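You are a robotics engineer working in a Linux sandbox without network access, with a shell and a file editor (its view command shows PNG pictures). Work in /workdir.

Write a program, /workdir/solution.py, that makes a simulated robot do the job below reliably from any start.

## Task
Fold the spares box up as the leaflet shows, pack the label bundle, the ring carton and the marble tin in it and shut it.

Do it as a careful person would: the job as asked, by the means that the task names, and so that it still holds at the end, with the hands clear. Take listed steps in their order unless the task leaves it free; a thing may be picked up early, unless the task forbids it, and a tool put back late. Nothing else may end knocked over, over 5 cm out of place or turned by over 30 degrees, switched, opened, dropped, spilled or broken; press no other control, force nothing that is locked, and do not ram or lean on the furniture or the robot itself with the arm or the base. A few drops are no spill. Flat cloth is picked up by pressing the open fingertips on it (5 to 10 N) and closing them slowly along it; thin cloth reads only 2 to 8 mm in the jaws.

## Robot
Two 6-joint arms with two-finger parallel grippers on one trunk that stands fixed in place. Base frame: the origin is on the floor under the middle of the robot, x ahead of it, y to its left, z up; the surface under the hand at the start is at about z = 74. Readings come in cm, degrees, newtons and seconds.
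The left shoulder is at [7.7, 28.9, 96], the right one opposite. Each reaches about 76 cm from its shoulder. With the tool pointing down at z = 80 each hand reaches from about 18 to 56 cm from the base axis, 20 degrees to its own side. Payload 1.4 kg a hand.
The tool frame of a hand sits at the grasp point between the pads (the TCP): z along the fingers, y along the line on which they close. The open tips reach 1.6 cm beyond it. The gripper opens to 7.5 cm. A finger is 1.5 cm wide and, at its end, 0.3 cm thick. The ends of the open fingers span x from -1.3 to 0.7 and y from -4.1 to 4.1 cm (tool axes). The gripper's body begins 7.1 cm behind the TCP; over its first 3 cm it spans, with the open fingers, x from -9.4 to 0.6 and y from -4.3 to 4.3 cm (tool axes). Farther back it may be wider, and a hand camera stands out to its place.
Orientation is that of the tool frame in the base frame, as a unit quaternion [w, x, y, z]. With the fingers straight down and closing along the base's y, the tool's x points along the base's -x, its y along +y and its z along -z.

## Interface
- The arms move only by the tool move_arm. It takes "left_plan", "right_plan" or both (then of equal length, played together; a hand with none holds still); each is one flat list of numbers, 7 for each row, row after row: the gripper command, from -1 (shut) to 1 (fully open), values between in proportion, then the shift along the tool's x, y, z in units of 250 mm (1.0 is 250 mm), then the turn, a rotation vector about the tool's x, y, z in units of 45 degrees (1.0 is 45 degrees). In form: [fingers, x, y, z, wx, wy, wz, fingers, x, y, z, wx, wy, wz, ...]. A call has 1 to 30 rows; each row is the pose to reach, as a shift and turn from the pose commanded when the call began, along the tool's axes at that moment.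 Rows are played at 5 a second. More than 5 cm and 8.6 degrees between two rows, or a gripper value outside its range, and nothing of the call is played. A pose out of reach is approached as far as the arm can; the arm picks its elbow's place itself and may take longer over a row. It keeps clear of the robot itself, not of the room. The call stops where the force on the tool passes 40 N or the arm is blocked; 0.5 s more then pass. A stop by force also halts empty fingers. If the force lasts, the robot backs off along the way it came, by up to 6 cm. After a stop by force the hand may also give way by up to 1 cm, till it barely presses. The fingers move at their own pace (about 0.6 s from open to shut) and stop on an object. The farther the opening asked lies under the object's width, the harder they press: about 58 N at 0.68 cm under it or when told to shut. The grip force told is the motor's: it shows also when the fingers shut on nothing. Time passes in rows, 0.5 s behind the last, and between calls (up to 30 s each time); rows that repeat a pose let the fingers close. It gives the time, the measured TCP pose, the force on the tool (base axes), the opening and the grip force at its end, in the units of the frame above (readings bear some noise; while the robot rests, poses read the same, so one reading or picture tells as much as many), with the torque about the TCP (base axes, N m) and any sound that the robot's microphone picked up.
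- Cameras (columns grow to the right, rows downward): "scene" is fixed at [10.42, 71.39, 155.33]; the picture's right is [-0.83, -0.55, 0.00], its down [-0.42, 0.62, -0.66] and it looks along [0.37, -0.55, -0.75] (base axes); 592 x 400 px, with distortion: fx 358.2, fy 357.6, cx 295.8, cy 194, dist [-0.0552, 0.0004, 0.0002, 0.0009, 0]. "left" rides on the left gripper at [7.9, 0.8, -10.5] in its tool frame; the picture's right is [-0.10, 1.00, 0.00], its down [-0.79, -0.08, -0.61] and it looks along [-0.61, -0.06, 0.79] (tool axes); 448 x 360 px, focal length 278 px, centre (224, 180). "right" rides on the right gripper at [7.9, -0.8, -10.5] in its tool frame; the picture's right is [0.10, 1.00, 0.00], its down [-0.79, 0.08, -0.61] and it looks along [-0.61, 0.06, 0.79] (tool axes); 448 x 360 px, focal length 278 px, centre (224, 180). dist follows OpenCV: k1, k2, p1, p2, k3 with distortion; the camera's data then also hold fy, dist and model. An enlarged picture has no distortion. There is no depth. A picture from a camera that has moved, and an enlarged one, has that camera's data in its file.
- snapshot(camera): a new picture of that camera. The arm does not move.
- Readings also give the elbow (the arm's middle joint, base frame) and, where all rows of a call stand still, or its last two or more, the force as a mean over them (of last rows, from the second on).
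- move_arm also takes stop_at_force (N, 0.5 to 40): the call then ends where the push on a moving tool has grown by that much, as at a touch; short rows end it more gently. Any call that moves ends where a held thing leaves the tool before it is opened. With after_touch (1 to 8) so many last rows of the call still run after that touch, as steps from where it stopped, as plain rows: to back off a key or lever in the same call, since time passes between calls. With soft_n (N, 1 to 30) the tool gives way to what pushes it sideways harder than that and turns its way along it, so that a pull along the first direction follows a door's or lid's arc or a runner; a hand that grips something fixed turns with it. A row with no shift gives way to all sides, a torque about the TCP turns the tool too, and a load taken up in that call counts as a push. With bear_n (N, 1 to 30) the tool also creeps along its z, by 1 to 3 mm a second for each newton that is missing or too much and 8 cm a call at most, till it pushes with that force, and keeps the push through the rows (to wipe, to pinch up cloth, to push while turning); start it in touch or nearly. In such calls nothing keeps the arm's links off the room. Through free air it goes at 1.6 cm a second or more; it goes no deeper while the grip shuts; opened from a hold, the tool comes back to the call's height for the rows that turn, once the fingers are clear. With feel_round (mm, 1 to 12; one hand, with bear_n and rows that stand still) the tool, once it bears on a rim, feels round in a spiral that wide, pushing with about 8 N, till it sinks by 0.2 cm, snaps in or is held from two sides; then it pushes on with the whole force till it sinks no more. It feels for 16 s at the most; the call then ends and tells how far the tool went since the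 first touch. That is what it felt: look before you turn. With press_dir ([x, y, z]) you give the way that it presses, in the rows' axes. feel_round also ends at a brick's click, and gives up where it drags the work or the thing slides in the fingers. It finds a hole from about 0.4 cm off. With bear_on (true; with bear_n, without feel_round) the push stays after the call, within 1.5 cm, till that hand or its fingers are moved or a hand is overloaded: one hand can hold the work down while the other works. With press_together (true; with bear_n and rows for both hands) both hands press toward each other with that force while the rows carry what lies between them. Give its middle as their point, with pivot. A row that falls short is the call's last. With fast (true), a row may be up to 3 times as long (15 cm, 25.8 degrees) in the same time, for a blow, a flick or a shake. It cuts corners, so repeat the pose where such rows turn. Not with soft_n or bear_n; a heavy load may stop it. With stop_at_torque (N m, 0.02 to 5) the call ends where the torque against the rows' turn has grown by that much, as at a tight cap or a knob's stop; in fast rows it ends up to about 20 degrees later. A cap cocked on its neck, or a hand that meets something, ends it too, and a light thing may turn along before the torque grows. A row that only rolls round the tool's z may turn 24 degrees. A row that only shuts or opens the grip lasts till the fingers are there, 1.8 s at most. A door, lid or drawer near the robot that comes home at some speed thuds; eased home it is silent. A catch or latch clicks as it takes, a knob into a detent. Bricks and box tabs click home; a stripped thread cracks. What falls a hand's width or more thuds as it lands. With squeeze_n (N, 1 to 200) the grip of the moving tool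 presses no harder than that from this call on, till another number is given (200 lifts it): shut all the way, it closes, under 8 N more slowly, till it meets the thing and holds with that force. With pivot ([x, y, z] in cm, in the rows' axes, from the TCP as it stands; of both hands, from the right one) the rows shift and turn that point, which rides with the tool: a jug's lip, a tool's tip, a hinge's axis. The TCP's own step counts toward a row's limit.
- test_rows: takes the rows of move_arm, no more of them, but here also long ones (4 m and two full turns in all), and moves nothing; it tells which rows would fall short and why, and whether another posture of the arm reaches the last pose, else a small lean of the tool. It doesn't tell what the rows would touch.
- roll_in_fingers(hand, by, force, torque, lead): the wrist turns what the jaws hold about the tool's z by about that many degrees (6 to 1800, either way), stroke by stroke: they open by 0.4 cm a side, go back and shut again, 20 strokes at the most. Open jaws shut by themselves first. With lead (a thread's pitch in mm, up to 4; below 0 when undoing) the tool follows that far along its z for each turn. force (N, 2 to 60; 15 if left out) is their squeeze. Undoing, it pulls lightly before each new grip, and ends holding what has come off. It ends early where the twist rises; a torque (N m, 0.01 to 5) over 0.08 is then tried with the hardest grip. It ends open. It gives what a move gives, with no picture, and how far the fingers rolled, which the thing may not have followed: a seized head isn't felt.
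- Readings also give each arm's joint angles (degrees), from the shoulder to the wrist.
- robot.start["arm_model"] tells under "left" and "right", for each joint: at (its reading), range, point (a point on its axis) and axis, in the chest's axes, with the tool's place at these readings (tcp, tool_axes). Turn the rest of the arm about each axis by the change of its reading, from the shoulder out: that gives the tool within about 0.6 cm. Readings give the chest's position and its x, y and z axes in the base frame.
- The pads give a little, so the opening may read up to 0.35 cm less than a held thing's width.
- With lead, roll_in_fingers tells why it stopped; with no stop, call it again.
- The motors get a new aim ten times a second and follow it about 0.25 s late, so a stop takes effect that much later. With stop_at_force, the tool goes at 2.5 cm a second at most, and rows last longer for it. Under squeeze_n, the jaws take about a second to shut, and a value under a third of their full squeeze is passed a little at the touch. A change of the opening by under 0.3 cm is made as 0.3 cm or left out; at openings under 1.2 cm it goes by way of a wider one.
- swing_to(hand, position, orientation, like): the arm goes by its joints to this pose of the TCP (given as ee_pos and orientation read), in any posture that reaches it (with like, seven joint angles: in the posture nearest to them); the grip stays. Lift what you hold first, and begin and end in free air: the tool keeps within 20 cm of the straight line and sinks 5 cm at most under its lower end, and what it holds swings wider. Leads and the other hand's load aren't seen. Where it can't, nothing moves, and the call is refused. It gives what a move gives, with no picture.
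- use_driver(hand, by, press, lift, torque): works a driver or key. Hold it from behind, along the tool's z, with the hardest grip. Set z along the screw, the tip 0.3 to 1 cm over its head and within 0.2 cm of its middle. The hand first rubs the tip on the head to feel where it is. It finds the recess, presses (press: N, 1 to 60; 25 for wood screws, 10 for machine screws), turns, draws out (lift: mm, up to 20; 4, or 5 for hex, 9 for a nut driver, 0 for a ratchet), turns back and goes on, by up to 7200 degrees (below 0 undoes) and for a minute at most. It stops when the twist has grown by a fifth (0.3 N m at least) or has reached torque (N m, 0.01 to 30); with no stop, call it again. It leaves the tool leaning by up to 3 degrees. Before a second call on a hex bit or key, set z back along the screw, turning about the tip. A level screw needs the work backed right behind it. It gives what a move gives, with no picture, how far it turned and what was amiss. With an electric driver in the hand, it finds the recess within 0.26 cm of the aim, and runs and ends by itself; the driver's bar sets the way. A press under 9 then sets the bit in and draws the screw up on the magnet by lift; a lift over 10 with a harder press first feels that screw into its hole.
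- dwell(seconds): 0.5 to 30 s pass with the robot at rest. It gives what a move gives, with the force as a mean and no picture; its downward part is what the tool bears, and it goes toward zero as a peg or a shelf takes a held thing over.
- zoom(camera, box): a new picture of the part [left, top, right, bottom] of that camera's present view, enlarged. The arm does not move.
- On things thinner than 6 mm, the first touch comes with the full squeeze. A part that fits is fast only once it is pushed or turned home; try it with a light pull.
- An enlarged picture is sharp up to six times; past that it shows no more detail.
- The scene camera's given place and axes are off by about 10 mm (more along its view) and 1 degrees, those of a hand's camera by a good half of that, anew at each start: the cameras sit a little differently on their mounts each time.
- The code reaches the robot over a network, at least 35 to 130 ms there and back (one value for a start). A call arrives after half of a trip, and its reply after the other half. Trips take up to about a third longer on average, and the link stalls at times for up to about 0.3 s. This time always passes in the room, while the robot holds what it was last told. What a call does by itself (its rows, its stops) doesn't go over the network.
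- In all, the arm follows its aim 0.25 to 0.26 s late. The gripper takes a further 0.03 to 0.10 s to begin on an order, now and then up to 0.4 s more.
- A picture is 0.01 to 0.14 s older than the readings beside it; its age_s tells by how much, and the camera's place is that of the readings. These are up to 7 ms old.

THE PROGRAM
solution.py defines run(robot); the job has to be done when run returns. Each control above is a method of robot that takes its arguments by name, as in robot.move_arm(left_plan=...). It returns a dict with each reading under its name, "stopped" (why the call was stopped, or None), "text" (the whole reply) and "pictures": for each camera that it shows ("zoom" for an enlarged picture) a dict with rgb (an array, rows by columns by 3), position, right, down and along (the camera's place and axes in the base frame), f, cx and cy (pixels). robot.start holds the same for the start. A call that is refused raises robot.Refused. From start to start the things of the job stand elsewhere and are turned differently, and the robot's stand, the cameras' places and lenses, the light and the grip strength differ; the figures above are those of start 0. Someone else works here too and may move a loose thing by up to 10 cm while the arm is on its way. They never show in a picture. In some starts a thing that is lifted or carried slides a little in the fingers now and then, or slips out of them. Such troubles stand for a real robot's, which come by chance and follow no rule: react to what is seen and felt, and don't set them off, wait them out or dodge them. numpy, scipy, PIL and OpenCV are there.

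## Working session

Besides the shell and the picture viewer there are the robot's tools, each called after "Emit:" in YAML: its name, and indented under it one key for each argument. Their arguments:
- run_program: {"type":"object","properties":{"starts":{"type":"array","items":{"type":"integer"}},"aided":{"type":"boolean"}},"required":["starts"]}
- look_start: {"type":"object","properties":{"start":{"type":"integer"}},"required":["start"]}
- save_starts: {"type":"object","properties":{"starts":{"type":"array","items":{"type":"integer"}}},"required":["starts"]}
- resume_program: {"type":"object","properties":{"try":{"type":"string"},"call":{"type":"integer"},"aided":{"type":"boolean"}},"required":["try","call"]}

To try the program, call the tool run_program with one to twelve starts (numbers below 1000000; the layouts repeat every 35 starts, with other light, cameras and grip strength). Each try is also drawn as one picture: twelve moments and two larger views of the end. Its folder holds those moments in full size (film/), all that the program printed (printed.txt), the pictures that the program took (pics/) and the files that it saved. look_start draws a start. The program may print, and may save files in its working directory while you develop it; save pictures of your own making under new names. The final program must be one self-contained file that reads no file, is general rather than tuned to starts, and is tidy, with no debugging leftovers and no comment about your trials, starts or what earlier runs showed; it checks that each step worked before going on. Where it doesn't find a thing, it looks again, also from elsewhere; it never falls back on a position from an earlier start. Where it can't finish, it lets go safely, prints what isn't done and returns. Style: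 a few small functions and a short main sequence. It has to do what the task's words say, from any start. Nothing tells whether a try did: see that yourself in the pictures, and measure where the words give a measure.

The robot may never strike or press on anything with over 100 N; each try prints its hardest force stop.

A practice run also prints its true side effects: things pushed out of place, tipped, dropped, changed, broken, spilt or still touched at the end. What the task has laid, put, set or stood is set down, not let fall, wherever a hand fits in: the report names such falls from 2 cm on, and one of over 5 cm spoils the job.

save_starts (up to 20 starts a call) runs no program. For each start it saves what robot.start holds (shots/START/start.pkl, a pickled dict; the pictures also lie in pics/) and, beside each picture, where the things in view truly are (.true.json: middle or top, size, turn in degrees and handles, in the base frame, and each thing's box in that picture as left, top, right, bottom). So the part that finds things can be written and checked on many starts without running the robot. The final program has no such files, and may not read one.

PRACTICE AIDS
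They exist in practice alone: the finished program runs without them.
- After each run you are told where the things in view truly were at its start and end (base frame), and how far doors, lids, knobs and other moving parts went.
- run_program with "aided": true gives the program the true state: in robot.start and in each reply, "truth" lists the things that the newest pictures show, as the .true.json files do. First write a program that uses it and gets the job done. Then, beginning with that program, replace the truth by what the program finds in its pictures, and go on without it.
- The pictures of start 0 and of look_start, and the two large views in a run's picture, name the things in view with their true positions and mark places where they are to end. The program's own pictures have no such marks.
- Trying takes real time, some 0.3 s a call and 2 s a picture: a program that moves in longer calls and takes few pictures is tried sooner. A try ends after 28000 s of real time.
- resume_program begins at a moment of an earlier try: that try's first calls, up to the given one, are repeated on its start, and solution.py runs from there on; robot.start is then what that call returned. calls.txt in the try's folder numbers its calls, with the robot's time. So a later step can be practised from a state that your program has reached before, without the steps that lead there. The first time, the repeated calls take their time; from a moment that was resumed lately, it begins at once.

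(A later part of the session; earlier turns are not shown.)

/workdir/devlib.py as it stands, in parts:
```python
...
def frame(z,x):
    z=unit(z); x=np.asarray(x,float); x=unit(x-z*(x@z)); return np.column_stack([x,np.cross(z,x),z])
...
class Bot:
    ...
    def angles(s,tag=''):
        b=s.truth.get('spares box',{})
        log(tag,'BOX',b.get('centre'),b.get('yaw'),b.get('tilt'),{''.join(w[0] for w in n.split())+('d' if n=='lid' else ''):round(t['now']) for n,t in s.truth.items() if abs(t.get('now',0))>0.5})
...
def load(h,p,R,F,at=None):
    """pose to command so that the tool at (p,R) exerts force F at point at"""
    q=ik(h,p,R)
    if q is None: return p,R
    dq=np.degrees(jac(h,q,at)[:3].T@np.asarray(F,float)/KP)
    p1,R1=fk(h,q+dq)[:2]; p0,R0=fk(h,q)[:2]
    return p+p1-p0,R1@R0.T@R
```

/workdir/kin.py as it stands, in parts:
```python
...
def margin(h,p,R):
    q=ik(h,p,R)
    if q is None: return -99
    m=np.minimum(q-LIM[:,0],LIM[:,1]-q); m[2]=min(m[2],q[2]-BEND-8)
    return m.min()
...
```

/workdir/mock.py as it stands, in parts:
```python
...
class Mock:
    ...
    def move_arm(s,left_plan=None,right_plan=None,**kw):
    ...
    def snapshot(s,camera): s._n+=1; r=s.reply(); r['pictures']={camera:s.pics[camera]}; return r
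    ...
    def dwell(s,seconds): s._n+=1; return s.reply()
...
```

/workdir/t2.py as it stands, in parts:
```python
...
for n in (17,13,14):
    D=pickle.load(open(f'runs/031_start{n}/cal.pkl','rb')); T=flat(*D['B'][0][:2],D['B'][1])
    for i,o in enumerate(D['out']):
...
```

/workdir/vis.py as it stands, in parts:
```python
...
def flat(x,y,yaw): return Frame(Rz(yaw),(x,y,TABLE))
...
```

```bash
mkdir -p /workdir/parts; cd /workdir; cat > parts/1_geo.py <<'EOF'
"""Fold the spares box as its leaflet shows, pack the three things in it and shut it.

Lengths are in cm, angles in degrees, forces in N. The box frame has its origin under the middle
of the box's floor, x across the box and y toward the lid.
"""
from collections import namedtuple

import cv2
import numpy as np
from scipy.optimize import least_squares
from scipy.spatial.transform import Rotation

TABLE = 74.0
UP = np.array([0.0, 0.0, 1.0])


class Stuck(Exception):
    """A step of the job could not be done."""


# ---------------------------------------------------------------- frames

def turn(vector):
    """The rotation matrix of a rotation vector."""
    return Rotation.from_rotvec(np.radians(vector)).as_matrix()


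def turned(matrix):
    """The rotation vector of a rotation matrix."""
    return np.degrees(Rotation.from_matrix(matrix).as_rotvec())


def heading(angle):
    return np.array([np.cos(np.radians(angle)), np.sin(np.radians(angle)), 0.0])


def bearing(vector):
    return np.degrees(np.arctan2(vector[1], vector[0]))


def wrap(angle):
    return (angle + 180) % 360 - 180


class Frame:
    """A rigid motion; call it to map points."""

    def __init__(self, R=np.eye(3), t=(0, 0, 0)):
        self.R, self.t = np.asarray(R, float), np.asarray(t, float)

    def __call__(self, *point):
        return np.asarray(point[0] if len(point) == 1 else point, float) @ self.R.T + self.t

    def __matmul__(self, other):
        return Frame(self.R @ other.R, self(other.t))

    @property
    def inv(self):
        return Frame(self.R.T, -self.R.T @ self.t)

    @property
    def yaw(self):
        return bearing(self.R[:, 0])

    def toward(self, other, share):
        return Frame(self.R @ turn(share * turned(self.R.T @ other.R)), self.t + share * (other.t - self.t))


def on_table(x, y, yaw):
    return Frame(turn(yaw * UP), (x, y, TABLE))


def pointing(roll, lean=0.0, toward=0.0):
    """Fingers down with the tool's x along the bearing roll, their tips then swung toward a bearing."""
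    return turn(lean * heading(toward - 90)) @ turn(roll * UP) @ np.diag([1.0, -1.0, -1.0])


# ---------------------------------------------------------------- the arms' geometry

SHOULDER = {"left": np.array([6.0, 30.0, 96.0]), "right": np.array([6.0, -30.0, 96.0])}
UPPER_ARM, FOREARM, WRIST, CRANK = 26.4, 25.22, 7.39, 13.76
HAND = np.array([4.43, 0.0, 16.63])
LOWEST = np.array([-140, -88, 22, -88, -88, -118])
HIGHEST = np.array([140, 118, 175, 88, 88, 118])


def joints_for(side, tool):
    """The joint angles that give a tool frame; a place out of reach gives a straight arm."""
    wrist = tool(-HAND) - SHOULDER[side]
    swing = bearing(wrist)
    out, along = heading(swing), tool.R[:, 2]
    pitch = np.arctan2(along @ out, along[2]) % (2 * np.pi)
    r, z = wrist @ out - 2.0 - WRIST * np.sin(pitch), wrist[2] - WRIST * np.cos(pitch)
    elbow = np.arccos(np.clip((r * r + z * z - UPPER_ARM ** 2 - FOREARM ** 2) / (2 * UPPER_ARM * FOREARM), -1, 1))
    lift = np.arctan2(r, z) - np.arctan2(FOREARM * np.sin(elbow), UPPER_ARM + FOREARM * np.cos(elbow))
    normal = out * np.cos(pitch) - UP * np.sin(pitch)
    roll = np.arctan2(np.cross(normal, tool.R[:, 0]) @ along, normal @ tool.R[:, 0])
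    tilt = np.arcsin(np.clip(along @ heading(swing + 90), -1, 1))
    return np.degrees([0, lift, elbow, pitch - lift - elbow, tilt, roll]) + [swing, 0, CRANK, -CRANK, 0, 0]


def chain(side, joints):
    """The tool frame at these joint angles, each joint's axis and a point on it."""
    out, across = heading(joints[0]), heading(joints[0] + 90)
    pitch, (tilt, roll) = sum(joints[1:4]), np.radians(joints[4:])

    def way(angle):
        return out * np.sin(np.radians(angle)) + UP * np.cos(np.radians(angle))

    links = [SHOULDER[side], 2.0 * out, UPPER_ARM * way(joints[1]), FOREARM * way(joints[1] + joints[2] - CRANK),
             WRIST * way(pitch), np.zeros(3)]
    points, normal = np.cumsum(links, axis=0), way(pitch + 90)
    z = way(pitch) * np.cos(tilt) + across * np.sin(tilt)
    x = normal * np.cos(roll) + np.cross(z, normal) * np.sin(roll)
    R = np.column_stack([x, np.cross(z, x), z])
    return Frame(R, points[-1] + R @ HAND), np.array([UP, across, across, across, normal, z]), points


def leeway(side, tool):
    """How far the joints stay from their limits at this tool frame."""
    joints = joints_for(side, tool)
    return min(np.min(joints - LOWEST), np.min(HIGHEST - joints))


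EOF
cat > parts/2_vis.py <<'EOF'
# ---------------------------------------------------------------- the box's shape

CARD = 0.27
Panel = namedtuple("Panel", "parent hinge axis corners")


def both(corners):
    """Complete the corners of a panel that is symmetric about the box's middle line."""
    return corners + [(-x, y) for x, y in reversed(corners)]


def box_panels():
    """The blank's panels in flat box coordinates, each after its parent; -1 is the near side."""
    panels = {
        "floor": Panel(None, (0, 0), (1, 0), both([(10.15, -7.9), (10.15, 7.9)])),
        "front": Panel("floor", (0, -7.9), (-1, 0), both([(10.2, -13.23), (10.2, -7.9)])),
        "top": Panel("front", (0, -13.23), (-1, 0), both([(9.95, -13.92), (9.95, -13.23)])),
        "inner": Panel("top", (0, -13.92), (-1, 0), both(
            [(3.9, -19.1), (4.1, -19.4), (7.1, -19.4), (7.3, -19.1), (9.7, -19.1), (9.93, -13.92)])),
        "back": Panel("floor", (0, 7.9), (1, 0), both([(10.1, 7.9), (10.1, 13.19)])),
        "lid": Panel("back", (0, 13.19), (1, 0), both([(9.7, 13.19), (9.7, 27.92)])),
        "flap": Panel("lid", (0, 27.92), (1, 0), both([(9.3, 27.92), (8.3, 32.35)])),
    }
    ear = [(10.4, 7.57), (15.3, 7.57), (15.3, 11.5), (14.3, 13.45), (10.4, 13.45)]
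    wing = [(9.7, 13.7), (11.3, 14.6), (12.8, 16.3), (14.15, 18.6), (14.15, 25.4), (9.7, 27.2)]
    for s in (-1, 1):
        side = [(10.15, -7.57), (15.45, -7.57), (15.45, 7.57), (10.15, 7.57)]
        panels["side", s] = Panel("floor", (s * 10.15, 0), (0, -s), [(s * x, y) for x, y in side][::s])
        panels["wing", s] = Panel("lid", (s * 9.7, 0), (0, -s), [(s * x, y) for x, y in wing][::s])
        for e in (-1, 1):
            panels["ear", s, e] = Panel(("side", s), (0, e * 7.57), (e, 0), [(s * x, e * y) for x, y in ear][::s * e])
    return panels


PANELS = box_panels()


def folded(angles):
    """For each panel, the frame that takes its flat coordinates to where these hinge angles put it."""
    frames = {None: Frame()}
    for name, panel in PANELS.items():
        R, pivot = turn(angles.get(name, 0) * np.array([*panel.axis, 0.0])), np.array([*panel.hinge, CARD / 2])
        frames[name] = frames[panel.parent] @ Frame(R, pivot - R @ pivot)
    return frames


def within(points, corners, margin=0.0):
    """Which flat points lie in a panel, taken as convex and grown by a margin."""
    hull = cv2.convexHull(np.float32(corners))[:, 0]
    sides = np.roll(hull, -1, axis=0) - hull
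    outward = np.c_[sides[:, 1], -sides[:, 0]] / np.linalg.norm(sides, axis=1)[:, None]
    return np.all(points[:, :2] @ outward.T - (hull * outward).sum(1) < margin, axis=1)


def cut_edges(step=0.5):
    """Points along the blank's cut edges: their panels' numbers, flat places and outward normals."""
    found = []
    for number, (name, panel) in enumerate(PANELS.items()):
        corners = np.array(panel.corners)
        for a, b in zip(corners, np.roll(corners, -1, axis=0)):
            length = np.linalg.norm(b - a)
            count, normal = round(length / step), np.array([b[1] - a[1], a[0] - b[0]]) / length
            found += [(number, *(a + (b - a) * (k + 0.5) / count), 0, *normal, 0) for k in range(count if length > 0.5 else 0)]
    found = np.array(found)
    beyond = found[:, 1:4] + 0.05 * found[:, 4:]
    found = found[~np.any([within(beyond, panel.corners) & (found[:, 0] != number)
                           for number, panel in enumerate(PANELS.values())], axis=0)]
    return found[:, 0].astype(int), found[:, 1:4] + CARD / 2 * UP, found[:, 4:]


EDGE_PANEL, EDGE_POINT, EDGE_NORMAL = cut_edges()


def place_points(frames, owners, points):
    names = list(PANELS)
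    R, t = np.array([frames[name].R for name in names]), np.array([frames[name].t for name in names])
    return np.einsum("nij,nj->ni", R[owners], points) + t[owners]


def first_panel(frames, eye, points, margin=0.0):
    """For rays from the eye through points: the nearest panel met (-1 for none) and where (1 is at the point)."""
    nearest, depth = np.full(len(points), -1), np.full(len(points), np.inf)
    for number, (name, panel) in enumerate(PANELS.items()):
        start, rays = frames[name].inv(eye), (points - eye) @ frames[name].R
        share = (CARD / 2 - start[2]) / np.where(abs(rays[:, 2]) < 1e-6, 1e-6, rays[:, 2])
        met = (share > 0) & (share < depth) & within(start + share[:, None] * rays, panel.corners, margin)
        nearest[met], depth[met] = number, share[met]
    return nearest, depth


# ---------------------------------------------------------------- pictures

def stated_camera(picture):
    return Frame(np.column_stack([picture["right"], picture["down"], picture["along"]]), picture["position"])


def pixels(picture, points):
    """Where points, given in the camera's frame, show in its picture."""
    x, y = (points[..., k] / np.maximum(points[..., 2], 0.1) for k in (0, 1))
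    if "dist" in picture:
        k1, k2, p1, p2, k3 = picture["dist"]
        r = np.minimum(x * x + y * y, 2)
        gain = 1 + r * (k1 + r * (k2 + r * k3))
        x, y = x * gain + 2 * p1 * x * y + p2 * (r + 2 * x * x), y * gain + p1 * (r + 2 * y * y) + 2 * p2 * x * y
    return np.stack([picture["f"] * x + picture["cx"], picture.get("fy", picture["f"]) * y + picture["cy"]], -1)


def sample(image, at, border=cv2.BORDER_CONSTANT):
    at = at.astype(np.float32)
    return cv2.remap(image, at[..., 0], at[..., 1], cv2.INTER_LINEAR, borderMode=border)


def shades(picture):
    """The picture's log brightness, and where it is brown as card and table are, not grey as the robot is."""
    rgb = cv2.GaussianBlur(picture["rgb"].astype(np.float32), (0, 0), 0.8) + 4
    brown = (rgb[..., 0] - rgb[..., 2]) / (rgb[..., 0] + rgb[..., 2]) > 0.13
    return np.log(rgb[..., 0] + rgb[..., 1]), cv2.erode(brown.astype(np.float32), np.ones((3, 3)))


def slopes(light, brown, blur, floor):
    """The direction in which the brightness grows, weakened where it hardly changes."""
    slope = np.dstack(np.gradient(cv2.GaussianBlur(light, (0, 0), blur)))
    return (slope * (brown / (np.linalg.norm(slope, axis=-1) + floor))[..., None]).astype(np.float32)


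def rim(frames, eye):
    """The cut edges that the eye sees against the table: their panels, flat points and flat outward normals."""
    eyes = np.array([frames[name].inv(eye) for name in PANELS])[EDGE_PANEL] - EDGE_POINT
    facing = np.sign(eyes[:, 2]) * np.where((eyes * EDGE_NORMAL).sum(1) > 0, -1, 1)
    points = EDGE_POINT + np.outer(facing, UP) * CARD / 2
    free = first_panel(frames, eye, place_points(frames, EDGE_PANEL, EDGE_POINT + 0.45 * EDGE_NORMAL))[0] < 0
    return EDGE_PANEL[free], points[free], EDGE_NORMAL[free]


def search_blank(picture, camera):
    """The place of the flat blank that fits the picture best, and how well (0 to 1)."""
    scale, half = 1.5, 57
    x, y = np.meshgrid(np.arange(-10, 100, 1 / scale), np.arange(-45, 75, 1 / scale), indexing="ij")
    at = pixels(picture, camera.inv(np.dstack([x, y, np.full_like(x, TABLE)])))
    light, brown = shades(picture)
    slope = slopes(sample(light, at, cv2.BORDER_REPLICATE), sample(brown, at), 0.8, 0.06)
    _, points, normals = rim(folded({}), 100 * UP)
    found = []
    for yaw in range(-180, 180, 3):
        stencil, R = np.zeros((2 * half + 1, 2 * half + 1, 2), np.float32), turn(yaw * UP)
        cells = np.round(points @ R.T * scale).astype(int) + half
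        np.add.at(stencil, (cells[:, 0], cells[:, 1]), -(normals @ R.T)[:, :2])
        score = sum(cv2.filter2D(slope[..., k], -1, stencil[..., k], borderType=cv2.BORDER_CONSTANT) for k in (0, 1))
        found.append((score.max() / len(points), x.flat[score.argmax()], y.flat[score.argmax()], yaw))
    score, *place = max(found)
    return on_table(*place), score


def nudged(frame, change):
    return Frame(turn(change[3:6]) @ frame.R, frame.t + change[:3])


def in_picture(picture, camera, frames, edges):
    """Pixels of edge points and the outward normals there."""
    owners, points, normals = edges
    at, on, out = (pixels(picture, camera.inv(place_points(frames, owners, points + 0.1 * shift)))
                   for shift in (0, np.cross(UP, normals), normals))
    across = (on - at)[:, ::-1] * (1, -1)
    across /= np.linalg.norm(across, axis=1, keepdims=True) + 1e-9
    return at, across * np.sign(((out - at) * across).sum(1))[:, None]


def edge_offsets(light, brown, at, across, reach):
    """How far along each normal the picture falls from bright to dark, and where it clearly does."""
    steps = np.arange(-reach - 2, reach + 2.1, 0.5)
    lines = at[:, None] + steps[:, None] * across[:, None]
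    values, usable, steps = sample(light, lines), sample(brown, lines) > 0.9, steps[2:-2]
    fall = np.where(usable[:, :-4] & usable[:, 4:], values[:, :-4] - values[:, 4:], 0)
    best = (fall * (1 - 0.5 * (steps / (reach + 1)) ** 2))[:, 1:-1].argmax(1) + 1
    a, b, c = (fall[np.arange(len(best)), best + k] for k in (-1, 0, 1))
    return steps[best] + 0.25 * np.clip((a - c) / np.minimum(a - 2 * b + c, -1e-6), -2, 2), (b > 0.07) & (a > 0) & (c > 0)


def aim_camera(picture, camera, sweep=10):
    """Turn a roughly known camera (box frame) till the flat blank's outline lies on the picture's edges."""
    slope = slopes(*shades(picture), 3, 0.02)[..., ::-1].copy()
    frames = folded({})
    edges = [part[::2] for part in rim(frames, camera.t)]
    swings = [(i, j) for i in range(-sweep, sweep + 1) for j in range(-sweep, sweep + 1)]
    found = []
    for twist in range(-8, 9, 2):
        R = camera.R @ turn([(i, j, twist) for i, j in swings])
        across = in_picture(picture, Frame(camera.R @ turn(twist * UP), camera.t), frames, edges)[1]
        score = -(sample(slope, pixels(picture, (edges[1] - camera.t) @ R)) * across).sum((1, 2))
        found.append((score.max(), R[score.argmax()]))
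    return Frame(max(found, key=lambda item: item[0])[1], camera.t)


def fit_edges(picture, model, spread, reaches):
    """Fit the numbers that model turns into (camera in the box frame, panel frames) to the picture's edges.

    They are expected near zero, within spread. Gives them, their information matrix and the matched points' panels.
    """
    light, brown = shades(picture)
    x, prior = np.zeros(len(spread)), np.diag(1.0 / np.square(spread))
    for reach in reaches:
        camera, frames = model(x)
        edges = rim(frames, camera.t)
        at, across = in_picture(picture, camera, frames, edges)
        offset, clear = edge_offsets(light, brown, at, across, reach)
        owners, points, target, across = edges[0][clear], edges[1][clear], ((at * across).sum(1) + offset)[clear], across[clear]

        def miss(x):
            camera, frames = model(x)
            return (pixels(picture, camera.inv(place_points(frames, owners, points))) * across).sum(1) - target

        error = miss(x)
        slope = np.array([(miss(x + 0.01 * step) - error) / 0.01 for step in np.eye(len(x))]).T
        change = np.zeros(len(x))
        for _ in range(5):
            weight = 0.25 / (1 + ((error + slope @ change) / (reach / 3)) ** 2) ** 2
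            information = (slope.T * weight) @ slope
            change = -np.linalg.solve(information + prior, (slope.T * weight) @ error + prior @ x)
        x = x + change
    return x, information, owners[abs(miss(x)) < 1.5]


def fingertip_pixels(pictures):
    """Where the two open fingertips show: they stay grey while the brown ground behind them changes."""
    rgb = np.array([picture["rgb"] for picture in pictures], np.float32)
    tint = cv2.GaussianBlur(np.percentile(rgb[..., 0] - rgb[..., 2], 70, axis=0), (0, 0), 0.7)
    tips = []
    for columns in (slice(85, 205), slice(240, 360)):
        part = tint[95:215, columns]
        grey = part < (np.median(part[:15]) + np.percentile(part, 3)) / 2.4
        labels = cv2.connectedComponents(grey.astype(np.uint8))[1]
        rows, cols = np.nonzero(labels == np.bincount(labels[-1][labels[-1] > 0]).argmax())
        tips.append((cols[rows < rows.min() + 5].mean() + columns.start, rows.min() + 95))
    return np.array(tips)


EOF
cat > build.sh <<'EOF'
cd /workdir; cat parts/*.py > core.py
EOF
sh build.sh; cat > t5.py <<'EOF'
from core import *; import pickle,kin,time
np.set_printoptions(precision=2,suppress=True,linewidth=200)
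q=np.array([20,30,90,50,15,40.]); T=chain('left',q)[0]; print(joints_for('left',T),kin.ik('left',T.t,T.R))
for j in range(6):
    T2=chain('left',q+np.eye(6)[j]*.1)[0]; print(np.abs(turned(T2.R@T.R.T)*10-chain('left',q)[1][j]).max().round(3),end=' ')
print(len(EDGE_POINT),len(rim(folded({}),100*UP)[0]))
for n in (17,13,14):
  D=pickle.load(open(f'runs/031_start{n}/cal.pkl','rb')); B=on_table(*D['B'][0][:2],D['B'][1])
  for h in ('left','right'):
    L=[o for o in D['out'] if o['h']==h and 'pic' in o]; S=[]; t0=time.time()
    for o in L:
        pic=o['pic']; c=aim_camera(pic,B.inv@stated_camera(pic)); F=folded({})
        x,A,m=fit_edges(pic,lambda x:(nudged(c,x),F),[2]*3+[4]*3,(14,8,5,3,3)); H=Frame(o['pose'][1],o['pose'][0])
        if len(m)>70: S.append((joints_for(h,H),nudged(c,x),np.linalg.cholesky(np.linalg.inv(np.linalg.inv(A+1e-3*np.eye(6))+np.diag([.08**2]*3+[.15**2]*3))).T))
    M=H.inv@stated_camera(pic)
    def f(x):
        r=[x/np.repeat([3,.8,.6],[6,3,3])]
        for q,C,W in S:
            P=B.inv@chain(h,q+x[:6])[0]@nudged(M,x[6:]); r.append(W@np.r_[P.t-C.t,turned(P.R@C.R.T)])
        return np.concatenate(r)
    s=least_squares(f,np.zeros(12),loss='cauchy'); M2=nudged(M,s.x[6:]); tp=fingertip_pixels([o['pic'] for o in L]); tp2=fingertip_pixels([o['pic'] for o in L[:6]])
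    r=np.c_[(tp-[pic['cx'],pic['cy']])/pic['f'],[1,1]]@M2.R.T; lam=np.linalg.lstsq(np.c_[-r[0],r[1]],[0,7.8,0],rcond=None)[0]
    print(n,h[0],len(S),'%.2f'%np.sqrt(np.median(s.fun**2)),s.x,tp.ravel(),(tp2-tp).ravel(),M2.t+(r[0]*lam[0]+r[1]*lam[1])/2,'%.1f'%(time.time()-t0))
EOF
python3 t5.py
```

```text
[20. 30. 90. 50. 15. 40.] [-20.  30.  90.  50. 105. -40.]
0.0 0.0 0.0 0.0 1.851 0.0 437 343
17 l 21 0.57 [ 0.92 -0.41  1.41 -1.78 -2.14 -0.15  0.28 -0.01 -0.39 -0.06 -0.61 -0.  ] [150.23 157.   302.97 146.  ] [-0.16  0.   -0.15 -1.  ] [0.62 0.04 1.07] 2.4
17 r 21 0.76 [ 0.05  0.97  0.22 -1.02  0.5  -2.77 -0.34 -0.08 -0.07 -0.41 -0.41 -0.05] [142.9  142.   307.12 155.  ] [ 0.14  0.   -0.03  0.  ] [0.68 0.04 0.71] 1.7
13 l 22 0.91 [-2.36 -1.41  3.29 -6.05  3.63  0.1   0.59  0.11 -1.42 -0.82 -0.26 -0.01] [146.14 157.   294.26 143.  ] [ 0.26  0.   -0.04  0.  ] [ 0.8  -0.03  0.55] 3.7
13 r 22 0.96 [-0.75  3.21 -3.52  5.85 -1.59 -0.11 -0.97 -0.27  0.62 -0.45 -0.16  0.03] [140.85 134.   307.6  149.  ] [ 0.09  0.   -0.15 -1.  ] [ 0.42 -0.32  1.46] 2.3
14 l 21 0.52 [ 0.89 -0.    0.27 -0.21 -1.06 -3.22 -0.69  0.78  0.5  -0.08 -0.42 -0.12] [123.86 150.   289.16 137.  ] [ 0.08  0.   -0.02  0.  ] [0.66 0.11 1.32] 1.8
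14 r 20 0.62 [-0.07  1.25 -1.62  2.57 -2.07 -1.59  0.    0.06  1.07 -0.02  0.01 -0.06] [140.59 152.   306.5  167.  ] [ 0.26  0.   -0.09  0.  ] [0.73 0.03 1.49] 1.7
```

```bash
cd /workdir; sed -i 's/across, across, across, normal, z\]/across, across, across, -normal, z]/' parts/1_geo.py; sh build.sh; cat > t5.py <<'EOF'
from core import *; import pickle,kin,time
np.set_printoptions(precision=2,suppress=True,linewidth=200)
ALL=[]
for n in (17,13,14):
  D=pickle.load(open(f'runs/031_start{n}/cal.pkl','rb')); B=on_table(*D['B'][0][:2],D['B'][1])
  for h in ('left','right'):
    L=[o for o in D['out'] if o['h']==h and 'pic' in o]; S=[]
    for o in L:
        pic=o['pic']; c=aim_camera(pic,B.inv@stated_camera(pic)); F=folded({})
        x,A,m=fit_edges(pic,lambda x:(nudged(c,x),F),[2]*3+[4]*3,(14,8,5,3,3)); H=Frame(o['pose'][1],o['pose'][0])
        if len(m)>70: S.append((joints_for(h,H),nudged(c,x),np.linalg.cholesky(np.linalg.inv(np.linalg.inv(A+1e-3*np.eye(6))+np.diag([.08**2]*3+[.15**2]*3))).T))
    ALL.append((n,h,B,S,H.inv@stated_camera(pic),fingertip_pixels([o['pic'] for o in L]),pic))
for tipw,bs,zs in ((0,.001,.001),(1,.001,.001),(1,1,.001),(1,1,1)):
  print(tipw,bs,zs)
  for n,h,B,S,M,tp,pic in ALL:
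    def f(x):
        M2=nudged(M,x[6:12]); r=[x/np.array([3]*6+[.8]*3+[.6]*3+[bs]*3+[zs]),tipw*(pixels(pic,M2.inv([[.55,-3.97,1.4],[.55,3.97,1.4]]))-tp).ravel()*3]
        for q,C,W in S:
            r0=np.linalg.norm((chain(h,q)[2][3]-SHOULDER[h])[:2])/40
            P=B.inv@Frame(t=x[12:15])@chain(h,q+x[:6]+x[15]*r0*np.eye(6)[1])[0]@M2; r.append(W@np.r_[P.t-C.t,turned(P.R@C.R.T)])
        return np.concatenate(r)
    s=least_squares(f,np.zeros(16),loss='soft_l1'); s=least_squares(f,s.x,loss='cauchy')
    print(n,h[0],len(S),'%.1f'%s.cost,s.x,s.fun[16:20]/3)
EOF
python3 t5.py
```

```text
0 0.001 0.001
17 l 21 29.8 [ 0.92 -0.41  1.41 -1.78 -2.14 -0.15  0.28 -0.01 -0.39 -0.06 -0.61 -0.    0.    0.    0.    0.  ] [-0. -0. -0. -0.]
17 r 21 41.4 [ 0.05  0.97  0.22 -1.02  0.5  -2.77 -0.34 -0.08 -0.07 -0.41 -0.41 -0.05 -0.    0.    0.    0.  ] [ 0. -0. -0. -0.]
13 l 22 65.7 [-2.36 -1.41  3.29 -6.05  3.63  0.1   0.59  0.11 -1.42 -0.82 -0.26 -0.01 -0.    0.    0.    0.  ] [ 0. -0. -0. -0.]
13 r 22 77.6 [-1.17  3.14 -4.54  6.88 -1.57 -0.46 -0.56 -0.02  0.95 -0.55 -0.02 -0.01  0.   -0.   -0.   -0.  ] [-0.  0.  0.  0.]
14 l 21 35.6 [ 0.89 -0.    0.27 -0.21 -1.06 -3.22 -0.69  0.78  0.5  -0.08 -0.42 -0.12  0.    0.   -0.    0.  ] [-0.  0. -0.  0.]
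14 r 20 39.7 [-0.07  1.25 -1.62  2.57 -2.07 -1.59  0.    0.06  1.07 -0.02  0.01 -0.06  0.   -0.    0.   -0.  ] [-0.  0.  0.  0.]
1 0.001 0.001
17 l 21 31.4 [ 0.89 -0.52  1.26 -1.53 -2.1   0.68  0.35 -0.15 -0.27 -0.01 -0.65 -0.86  0.    0.    0.    0.  ] [-0.05  0.06  0.11 -0.16]
17 r 21 44.7 [-0.1   0.35  0.2  -0.39  0.57 -2.98 -0.34 -0.11  0.41 -0.36 -0.4   0.03 -0.    0.    0.    0.  ] [ 0.07 -0.04 -0.08 -0.02]
13 l 22 68.3 [-2.53 -1.86  3.15 -5.48  3.82 -0.12  0.64  0.13 -1.01 -0.73 -0.31  0.04 -0.    0.    0.    0.  ] [ 2.55  0.   -0.01 -0.01]
13 r 22 79.2 [-1.3   3.73 -3.81  5.57 -1.57 -0.33 -0.76 -0.02  0.33 -0.56  0.02 -0.27  0.   -0.   -0.   -0.  ] [ 0.03  0.07  0.01 -0.04]
14 l 21 36.3 [ 0.91  0.18  0.26 -0.37 -1.11 -2.88 -0.68  0.63  0.36 -0.15 -0.39 -0.45  0.   -0.   -0.    0.  ] [-0.07  0.01  0.03 -0.01]
14 r 20 41.3 [-0.09  1.5  -1.42  2.13 -2.04 -1.2  -0.06 -0.03  0.79  0.01  0.03 -0.45  0.    0.    0.   -0.  ] [-0.05  0.03  0.01  0.02]
1 1 0.001
17 l 21 30.4 [ 0.85 -0.49  2.17 -2.46 -2.1   0.66  0.35 -0.15 -0.27 -0.   -0.62 -0.87  0.16  0.03  0.39  0.  ] [-0.02  0.06  0.08 -0.13]
17 r 21 40.5 [-0.4   1.24  0.36 -1.36  0.54 -3.23 -0.35 -0.14  0.42 -0.45 -0.39 -0.04 -0.29  0.07  0.68  0.  ] [-0.01 -0.05 -0.05  0.02]
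13 l 22 44.2 [-1.13 -0.31  0.02 -4.18  3.92  0.97  0.43  0.31 -0.8  -0.3  -0.07  0.23 -1.64 -0.36 -0.12  0.  ] [ 0.08  0.07  0.04 -0.02]
13 r 22 43.2 [ 0.24  0.36  0.26  5.07 -1.44  0.94 -0.68  0.06  0.36 -0.25 -0.32 -0.11  2.09  0.18 -0.37  0.  ] [ 0.06  0.05 -0.04 -0.03]
14 l 21 35.1 [ 0.78 -0.26  0.41 -0.03 -1.03 -3.01 -0.65  0.63  0.36 -0.18 -0.48 -0.48  0.18  0.04 -0.24  0.  ] [-0.01 -0.   -0.03  0.01]
14 r 20 30.4 [ 0.66  0.57  0.7   0.96 -2.09 -0.5  -0.05 -0.03  0.8   0.03 -0.03 -0.46  0.85 -0.03  0.24  0.  ] [-0.04 -0.02 -0.05  0.02]
1 1 1
17 l 21 28.4 [ 0.9  -1.58  2.23 -2.17 -2.1   0.69  0.35 -0.14 -0.28  0.05 -0.61 -0.84  0.27  0.    0.24  0.91] [-0.02  0.05  0.06 -0.13]
17 r 21 38.9 [-0.46 -0.03  0.58 -1.01  0.61 -3.32 -0.36 -0.12  0.41 -0.4  -0.34  0.01 -0.21  0.2   0.41  0.72] [ 0.02 -0.03 -0.03 -0.01]
13 l 22 38.2 [-1.23 -2.8   1.08 -3.86  3.86  0.95  0.46  0.26 -0.79 -0.44 -0.18  0.14 -1.12 -0.48 -0.39  1.4 ] [ 0.05  0.04  0.04 -0.04]
13 r 22 41.6 [ 0.27 -1.16  0.74  5.35 -1.36  0.98 -0.7   0.07  0.35 -0.22 -0.25 -0.1   2.32  0.22 -0.64  0.81] [ 0.05  0.03 -0.04 -0.03]
14 l 21 29.1 [ 0.79 -2.94  1.14  0.54 -0.99 -2.95 -0.64  0.64  0.36 -0.15 -0.53 -0.46  0.58 -0.08 -0.79  1.4 ] [ 0.07 -0.02 -0.11  0.01]
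14 r 20 29.8 [ 0.65 -0.11  0.85  1.08 -2.1  -0.53 -0.05 -0.03  0.79  0.03 -0.02 -0.46  0.9   0.03  0.1   0.4 ] [-0.03 -0.02 -0.04  0.  ]
```

```bash
cd /workdir; cat > parts/3_ctl.py <<'EOF'
# ---------------------------------------------------------------- moving the arms

OPEN = 7.5
TIP = 1.6
STIFFNESS = np.array([80.0, 80.0, 80.0, 12.0, 10.0, 10.0])
FLAW_SPREAD = np.array([2, 2, 2, 3.5, 3, 3] + [0.7] * 3 + [0.6] * 3 + [1.2, 1.2, 0.5, 0.4])
Way = namedtuple("Way", "tool width push step")


def way(point, R, width=OPEN, finger=0, push=(0, 0, 0), step=2.5):
    """A waypoint with a fingertip (finger -1 or 1 along the tool's y; 0 for their middle) at a point.

    There the hand is to push with the given force; it gets there in rows of step cm.
    """
    return Way(Frame(R, point - R @ (0, finger * width / 2, TIP)), width, np.asarray(push, float), step)


def pose_in(reply, side):
    w, x, y, z = reply[side + "_orientation"]
    return Frame(Rotation.from_quat([x, y, z, w]).as_matrix(), reply[side + "_ee_pos"])


def outreach(joints):
    return (UPPER_ARM * np.sin(np.radians(joints[1])) + FOREARM * np.sin(np.radians(joints[1] + joints[2] - CRANK))) / 40


def bent(joints, flaws):
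    """How far the true joint angles lie from their readings."""
    return flaws[:6] + np.eye(6)[1] * (0.9 + flaws[15]) * outreach(joints)


def true_tool(side, joints, flaws):
    return Frame(t=flaws[12:15]) @ chain(side, joints + bent(joints, flaws))[0]


class Arm:
    """One arm: its readings, its commanded pose and the flaws that set the true hand apart from the readings.

    The flaws are six joint offsets, the camera's shift and turn on its mount, the arm's shift and its sag.
    """

    def __init__(self, side, start):
        self.side, self.flaws, self.slack = side, np.zeros(len(FLAW_SPREAD)), np.zeros(6)
        self.mount = pose_in(start, side).inv @ stated_camera(start["pictures"][side])
        self.read(start)
        self.restart()

    def read(self, reply):
        self.joints = joints_for(self.side, pose_in(reply, self.side))
        self.width, self.force = reply[self.side + "_gripper_width"], np.array(reply[self.side + "_force"])

    def restart(self):
        """Take the present pose as the commanded one."""
        self.command = chain(self.side, self.joints)[0]
        self.goal = Way(self.tool, self.width, np.zeros(3), 1.0)

    @property
    def tool(self):
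        return true_tool(self.side, self.joints, self.flaws)

    @property
    def camera(self):
        return self.tool @ nudged(self.mount, self.flaws[6:12])

    def tip(self, finger=0):
        return self.tool(0, finger * self.width / 2, TIP)

    def rows(self, route):
        """Commanded poses that lead along the route, with the joints' friction and give allowed for."""
        rows, reached = [(self.command, self.goal.width)], self.joints
        for goal in route:
            start, self.goal = self.goal, goal
            length = max(np.linalg.norm(goal.tool.t - start.tool.t),
                         np.linalg.norm(turned(start.tool.R.T @ goal.tool.R)) / 2.8)
            count = max(1, int(np.ceil(length / goal.step)))
            for share in np.arange(1, count + 1) / count:
                joints = joints_for(self.side, Frame(t=-self.flaws[12:15]) @ start.tool.toward(goal.tool, share))
                joints -= bent(joints, self.flaws)
                self.slack, reached = np.clip(self.slack + (joints - reached) / 0.2, -1, 1), joints
                tool, axes, points = chain(self.side, joints)
                torques = np.cross(axes, tool(0, 0, TIP) - points) @ (start.push + share * (goal.push - start.push)) / 100
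                friction = np.array([0.25, 0.3 + 1.1 * outreach(joints), 0.75, 0.8, 0.8, 0.9])
                aim = joints + self.slack * friction + np.degrees(torques / STIFFNESS)
                aim, last = chain(self.side, np.clip(aim, LOWEST + 1, HIGHEST - 1))[0], rows[-1][0]
                parts = int(max(np.linalg.norm(aim.t - last.t) / 4.9, np.linalg.norm(turned(last.R.T @ aim.R)) / 8.5)) + 1
                rows += [(last.toward(aim, k / parts), start.width + share * (goal.width - start.width))
                         for k in range(1, parts + 1)]
        return rows[1:]

    def plan(self, rows):
        numbers = []
        for pose, width in rows:
            step = self.command.inv @ pose
            numbers += [np.clip(2 * width / OPEN - 1, -1, 1), *step.t / 25, *turned(step.R) / 45]
        self.command = rows[-1][0]
        return [float(number) for number in numbers]


class Bench:
    """The robot, with what is known of the box: its place and its hinge angles."""

    def __init__(self, robot):
        self.robot, self.box, self.angles = robot, None, {}
        self.left, self.right = Arm("left", robot.start), Arm("right", robot.start)

    def take(self, reply):
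        for arm in (self.left, self.right):
            arm.read(reply)
        return reply

    def move(self, arm, *route, **options):
        self.move_both({arm: route}, **options)

    def move_both(self, routes, **options):
        rows = {arm: arm.rows(route) for arm, route in routes.items()}
        count = max(map(len, rows.values()))
        for first in range(0, count, 30):
            plans = {arm.side + "_plan": arm.plan((own + own[-1:] * count)[first:min(first + 30, count)])
                     for arm, own in rows.items()}
            reply = self.take(self.robot.move_arm(**plans, **options))
            if reply["stopped"] or "short by" in reply["text"]:
                for arm in routes:
                    arm.restart()
                raise Stuck(reply["stopped"] or "a pose was out of reach")

    def wait(self, seconds):
        return self.take(self.robot.dwell(seconds=seconds))

    def picture(self, camera):
        return self.robot.snapshot(camera=camera)["pictures"][camera]


EOF
sh build.sh; cat > t6.py <<'EOF'
from core import *; import pickle,coll
np.set_printoptions(precision=2,suppress=True,linewidth=200)
st=pickle.load(open('shots/13/start.pkl','rb')); rng=np.random.default_rng(0); F=folded({})
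def cam(h,q,x,M): return true_tool(h,q,x)@nudged(M,x[6:12])
for h in ('left','right'):
    M=Arm(h,st).mount; pic=st['pictures'][h]; C=[]
    while len(C)<350:
        p=np.round([rng.uniform(22,52),rng.uniform(-8,36) if h=='left' else rng.uniform(-16,20),rng.uniform(80,90)]); az=bearing(p-SHOULDER[h])
        a=(5*round((az+180+rng.uniform(-100,100))/5),5*round(rng.uniform(0,7)),10*round((az+rng.uniform(-120,120))/10)); T=way(p,pointing(*a)).tool
        if leeway(h,T)<12 or np.vstack([v for n,v in coll.parts(h,T.t,T.R,7.5).items() if n!='fore'])[:,0].min()<18: continue
        q=joints_for(h,T); I=[];ns=[]
        for yc in (11,19):
            B=on_table(36,yc,0); c=B.inv@T@M; e=rim(F,c.t); at,ac=in_picture(pic,c,F,e); u,v=at.T
            ok=(u>8)&(u<440)&(v>8)&((v<135)|((v<250)&(u>170)&(u<280))|((v<200)&((u<70)|(u>380))))&(c.inv(e[1])[:,2]>5); ns.append(ok.sum())
            if ok.sum()<75: break
            f=lambda x:(pixels(pic,nudged(c,x).inv(e[1][ok]))*ac[ok]).sum(1); J=np.array([(f(.01*v)-f(0*v))/.01 for v in np.eye(6)]).T
            A=np.linalg.inv(np.linalg.inv(J.T@J/4+1e-3*np.eye(6))+np.diag([.08**2]*3+[.15**2]*3))
            def g(x):
                P=on_table(36+x[16],yc+x[17],x[18]).inv@cam(h,q,x[:16],M); return np.r_[P.t,turned(P.R@c.R.T)]
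            G=np.array([(g(.01*v)-g(0*v))/.01 for v in np.eye(19)]).T; I.append(G.T@A@G)
        if len(I)==2: C.append(((*p,*a),I,q[5],ns))
    W=[]
    while len(W)<60:
        p=np.array([rng.uniform(20,52),rng.uniform(0,40) if h=='left' else rng.uniform(-15,18),76]); az=bearing(p-SHOULDER[h]); T=way(p,pointing(az+180+rng.uniform(-100,100),rng.uniform(0,25),az+rng.uniform(-120,120))).tool
        if leeway(h,T)<5: continue
        q=joints_for(h,T); g=lambda x:on_table(36+x[16],15+x[17],x[18]).inv(true_tool(h,q,x[:16])(0,0,TIP)); W.append(np.array([(g(.01*v)-g(0*v))/.01 for v in np.eye(19)]).T)
    W=np.array(W); f=lambda x:pixels(pic,nudged(M,x[6:12]).inv([[.55,-3.97,1.4],[.55,3.97,1.4]])).ravel()*1.5; J=np.array([(f(.01*v)-f(0*v))/.01 for v in np.eye(19)]).T
    P0=np.diag(1/np.r_[FLAW_SPREAD,5,5,5]**2)+J.T@J
    cov=lambda S:np.mean([np.einsum('nij,jk,nik->i',W,np.linalg.inv(P0+sum(C[i][1][k] for i in S)),W)/len(W) for k in (0,1)],0)
    S=[]
    for k in range(8): S.append(min((i for i in range(len(C)) if i not in S),key=lambda i:cov(S+[i]).sum())); print(k,np.sqrt(cov(S)),end=';')
    for k in list(range(8))*2: S[k]=min((i for i in range(len(C)) if i not in S[:k]+S[k+1:]),key=lambda i:cov(S[:k]+S[k+1:]+[i]).sum())
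    print('\n',h,np.sqrt(cov(S)))
    for i in sorted(S,key=lambda i:C[i][2]): print(tuple(int(v) for v in C[i][0]),round(C[i][2]),[int(v) for v in C[i][3]])
EOF
python3 t6.py
```

```text
0 [0.57 0.59 0.26];1 [0.25 0.18 0.15];2 [0.18 0.12 0.11];3 [0.16 0.09 0.1 ];4 [0.15 0.08 0.09];5 [0.15 0.08 0.08];6 [0.15 0.07 0.07];7 [0.14 0.07 0.07];
 left [0.14 0.06 0.07]
(35, 18, 81, 245, 25, 60) -94 [89, 111]
(44, 35, 87, 270, 15, 110) -83 [81, 95]
(30, 15, 81, 200, 35, -140) -26 [77, 81]
(32, -2, 84, 125, 25, 40) -7 [77, 84]
(50, 22, 81, 165, 30, -100) 16 [101, 88]
(33, 32, 81, 140, 35, 110) 18 [77, 75]
(31, 7, 84, 85, 30, -70) 51 [95, 75]
(31, 35, 84, 100, 25, -40) 94 [100, 132]
0 [0.56 0.41 0.22];1 [0.21 0.15 0.14];2 [0.17 0.12 0.1 ];3 [0.16 0.1  0.09];4 [0.15 0.09 0.08];5 [0.15 0.08 0.07];6 [0.14 0.07 0.07];7 [0.14 0.07 0.07];
 right [0.14 0.07 0.07]
(30, -5, 80, 320, 35, 110) -101 [92, 89]
(42, 1, 82, 295, 25, 130) -79 [158, 192]
(49, -16, 88, 245, 25, 100) -52 [217, 241]
(29, -8, 83, 275, 25, 70) -49 [196, 173]
(36, -13, 81, 225, 25, 60) -18 [125, 99]
(34, 2, 82, 240, 30, 0) -4 [77, 100]
(40, 14, 80, 220, 30, 100) 8 [98, 114]
(31, 9, 85, 155, 10, 40) 78 [87, 81]
```

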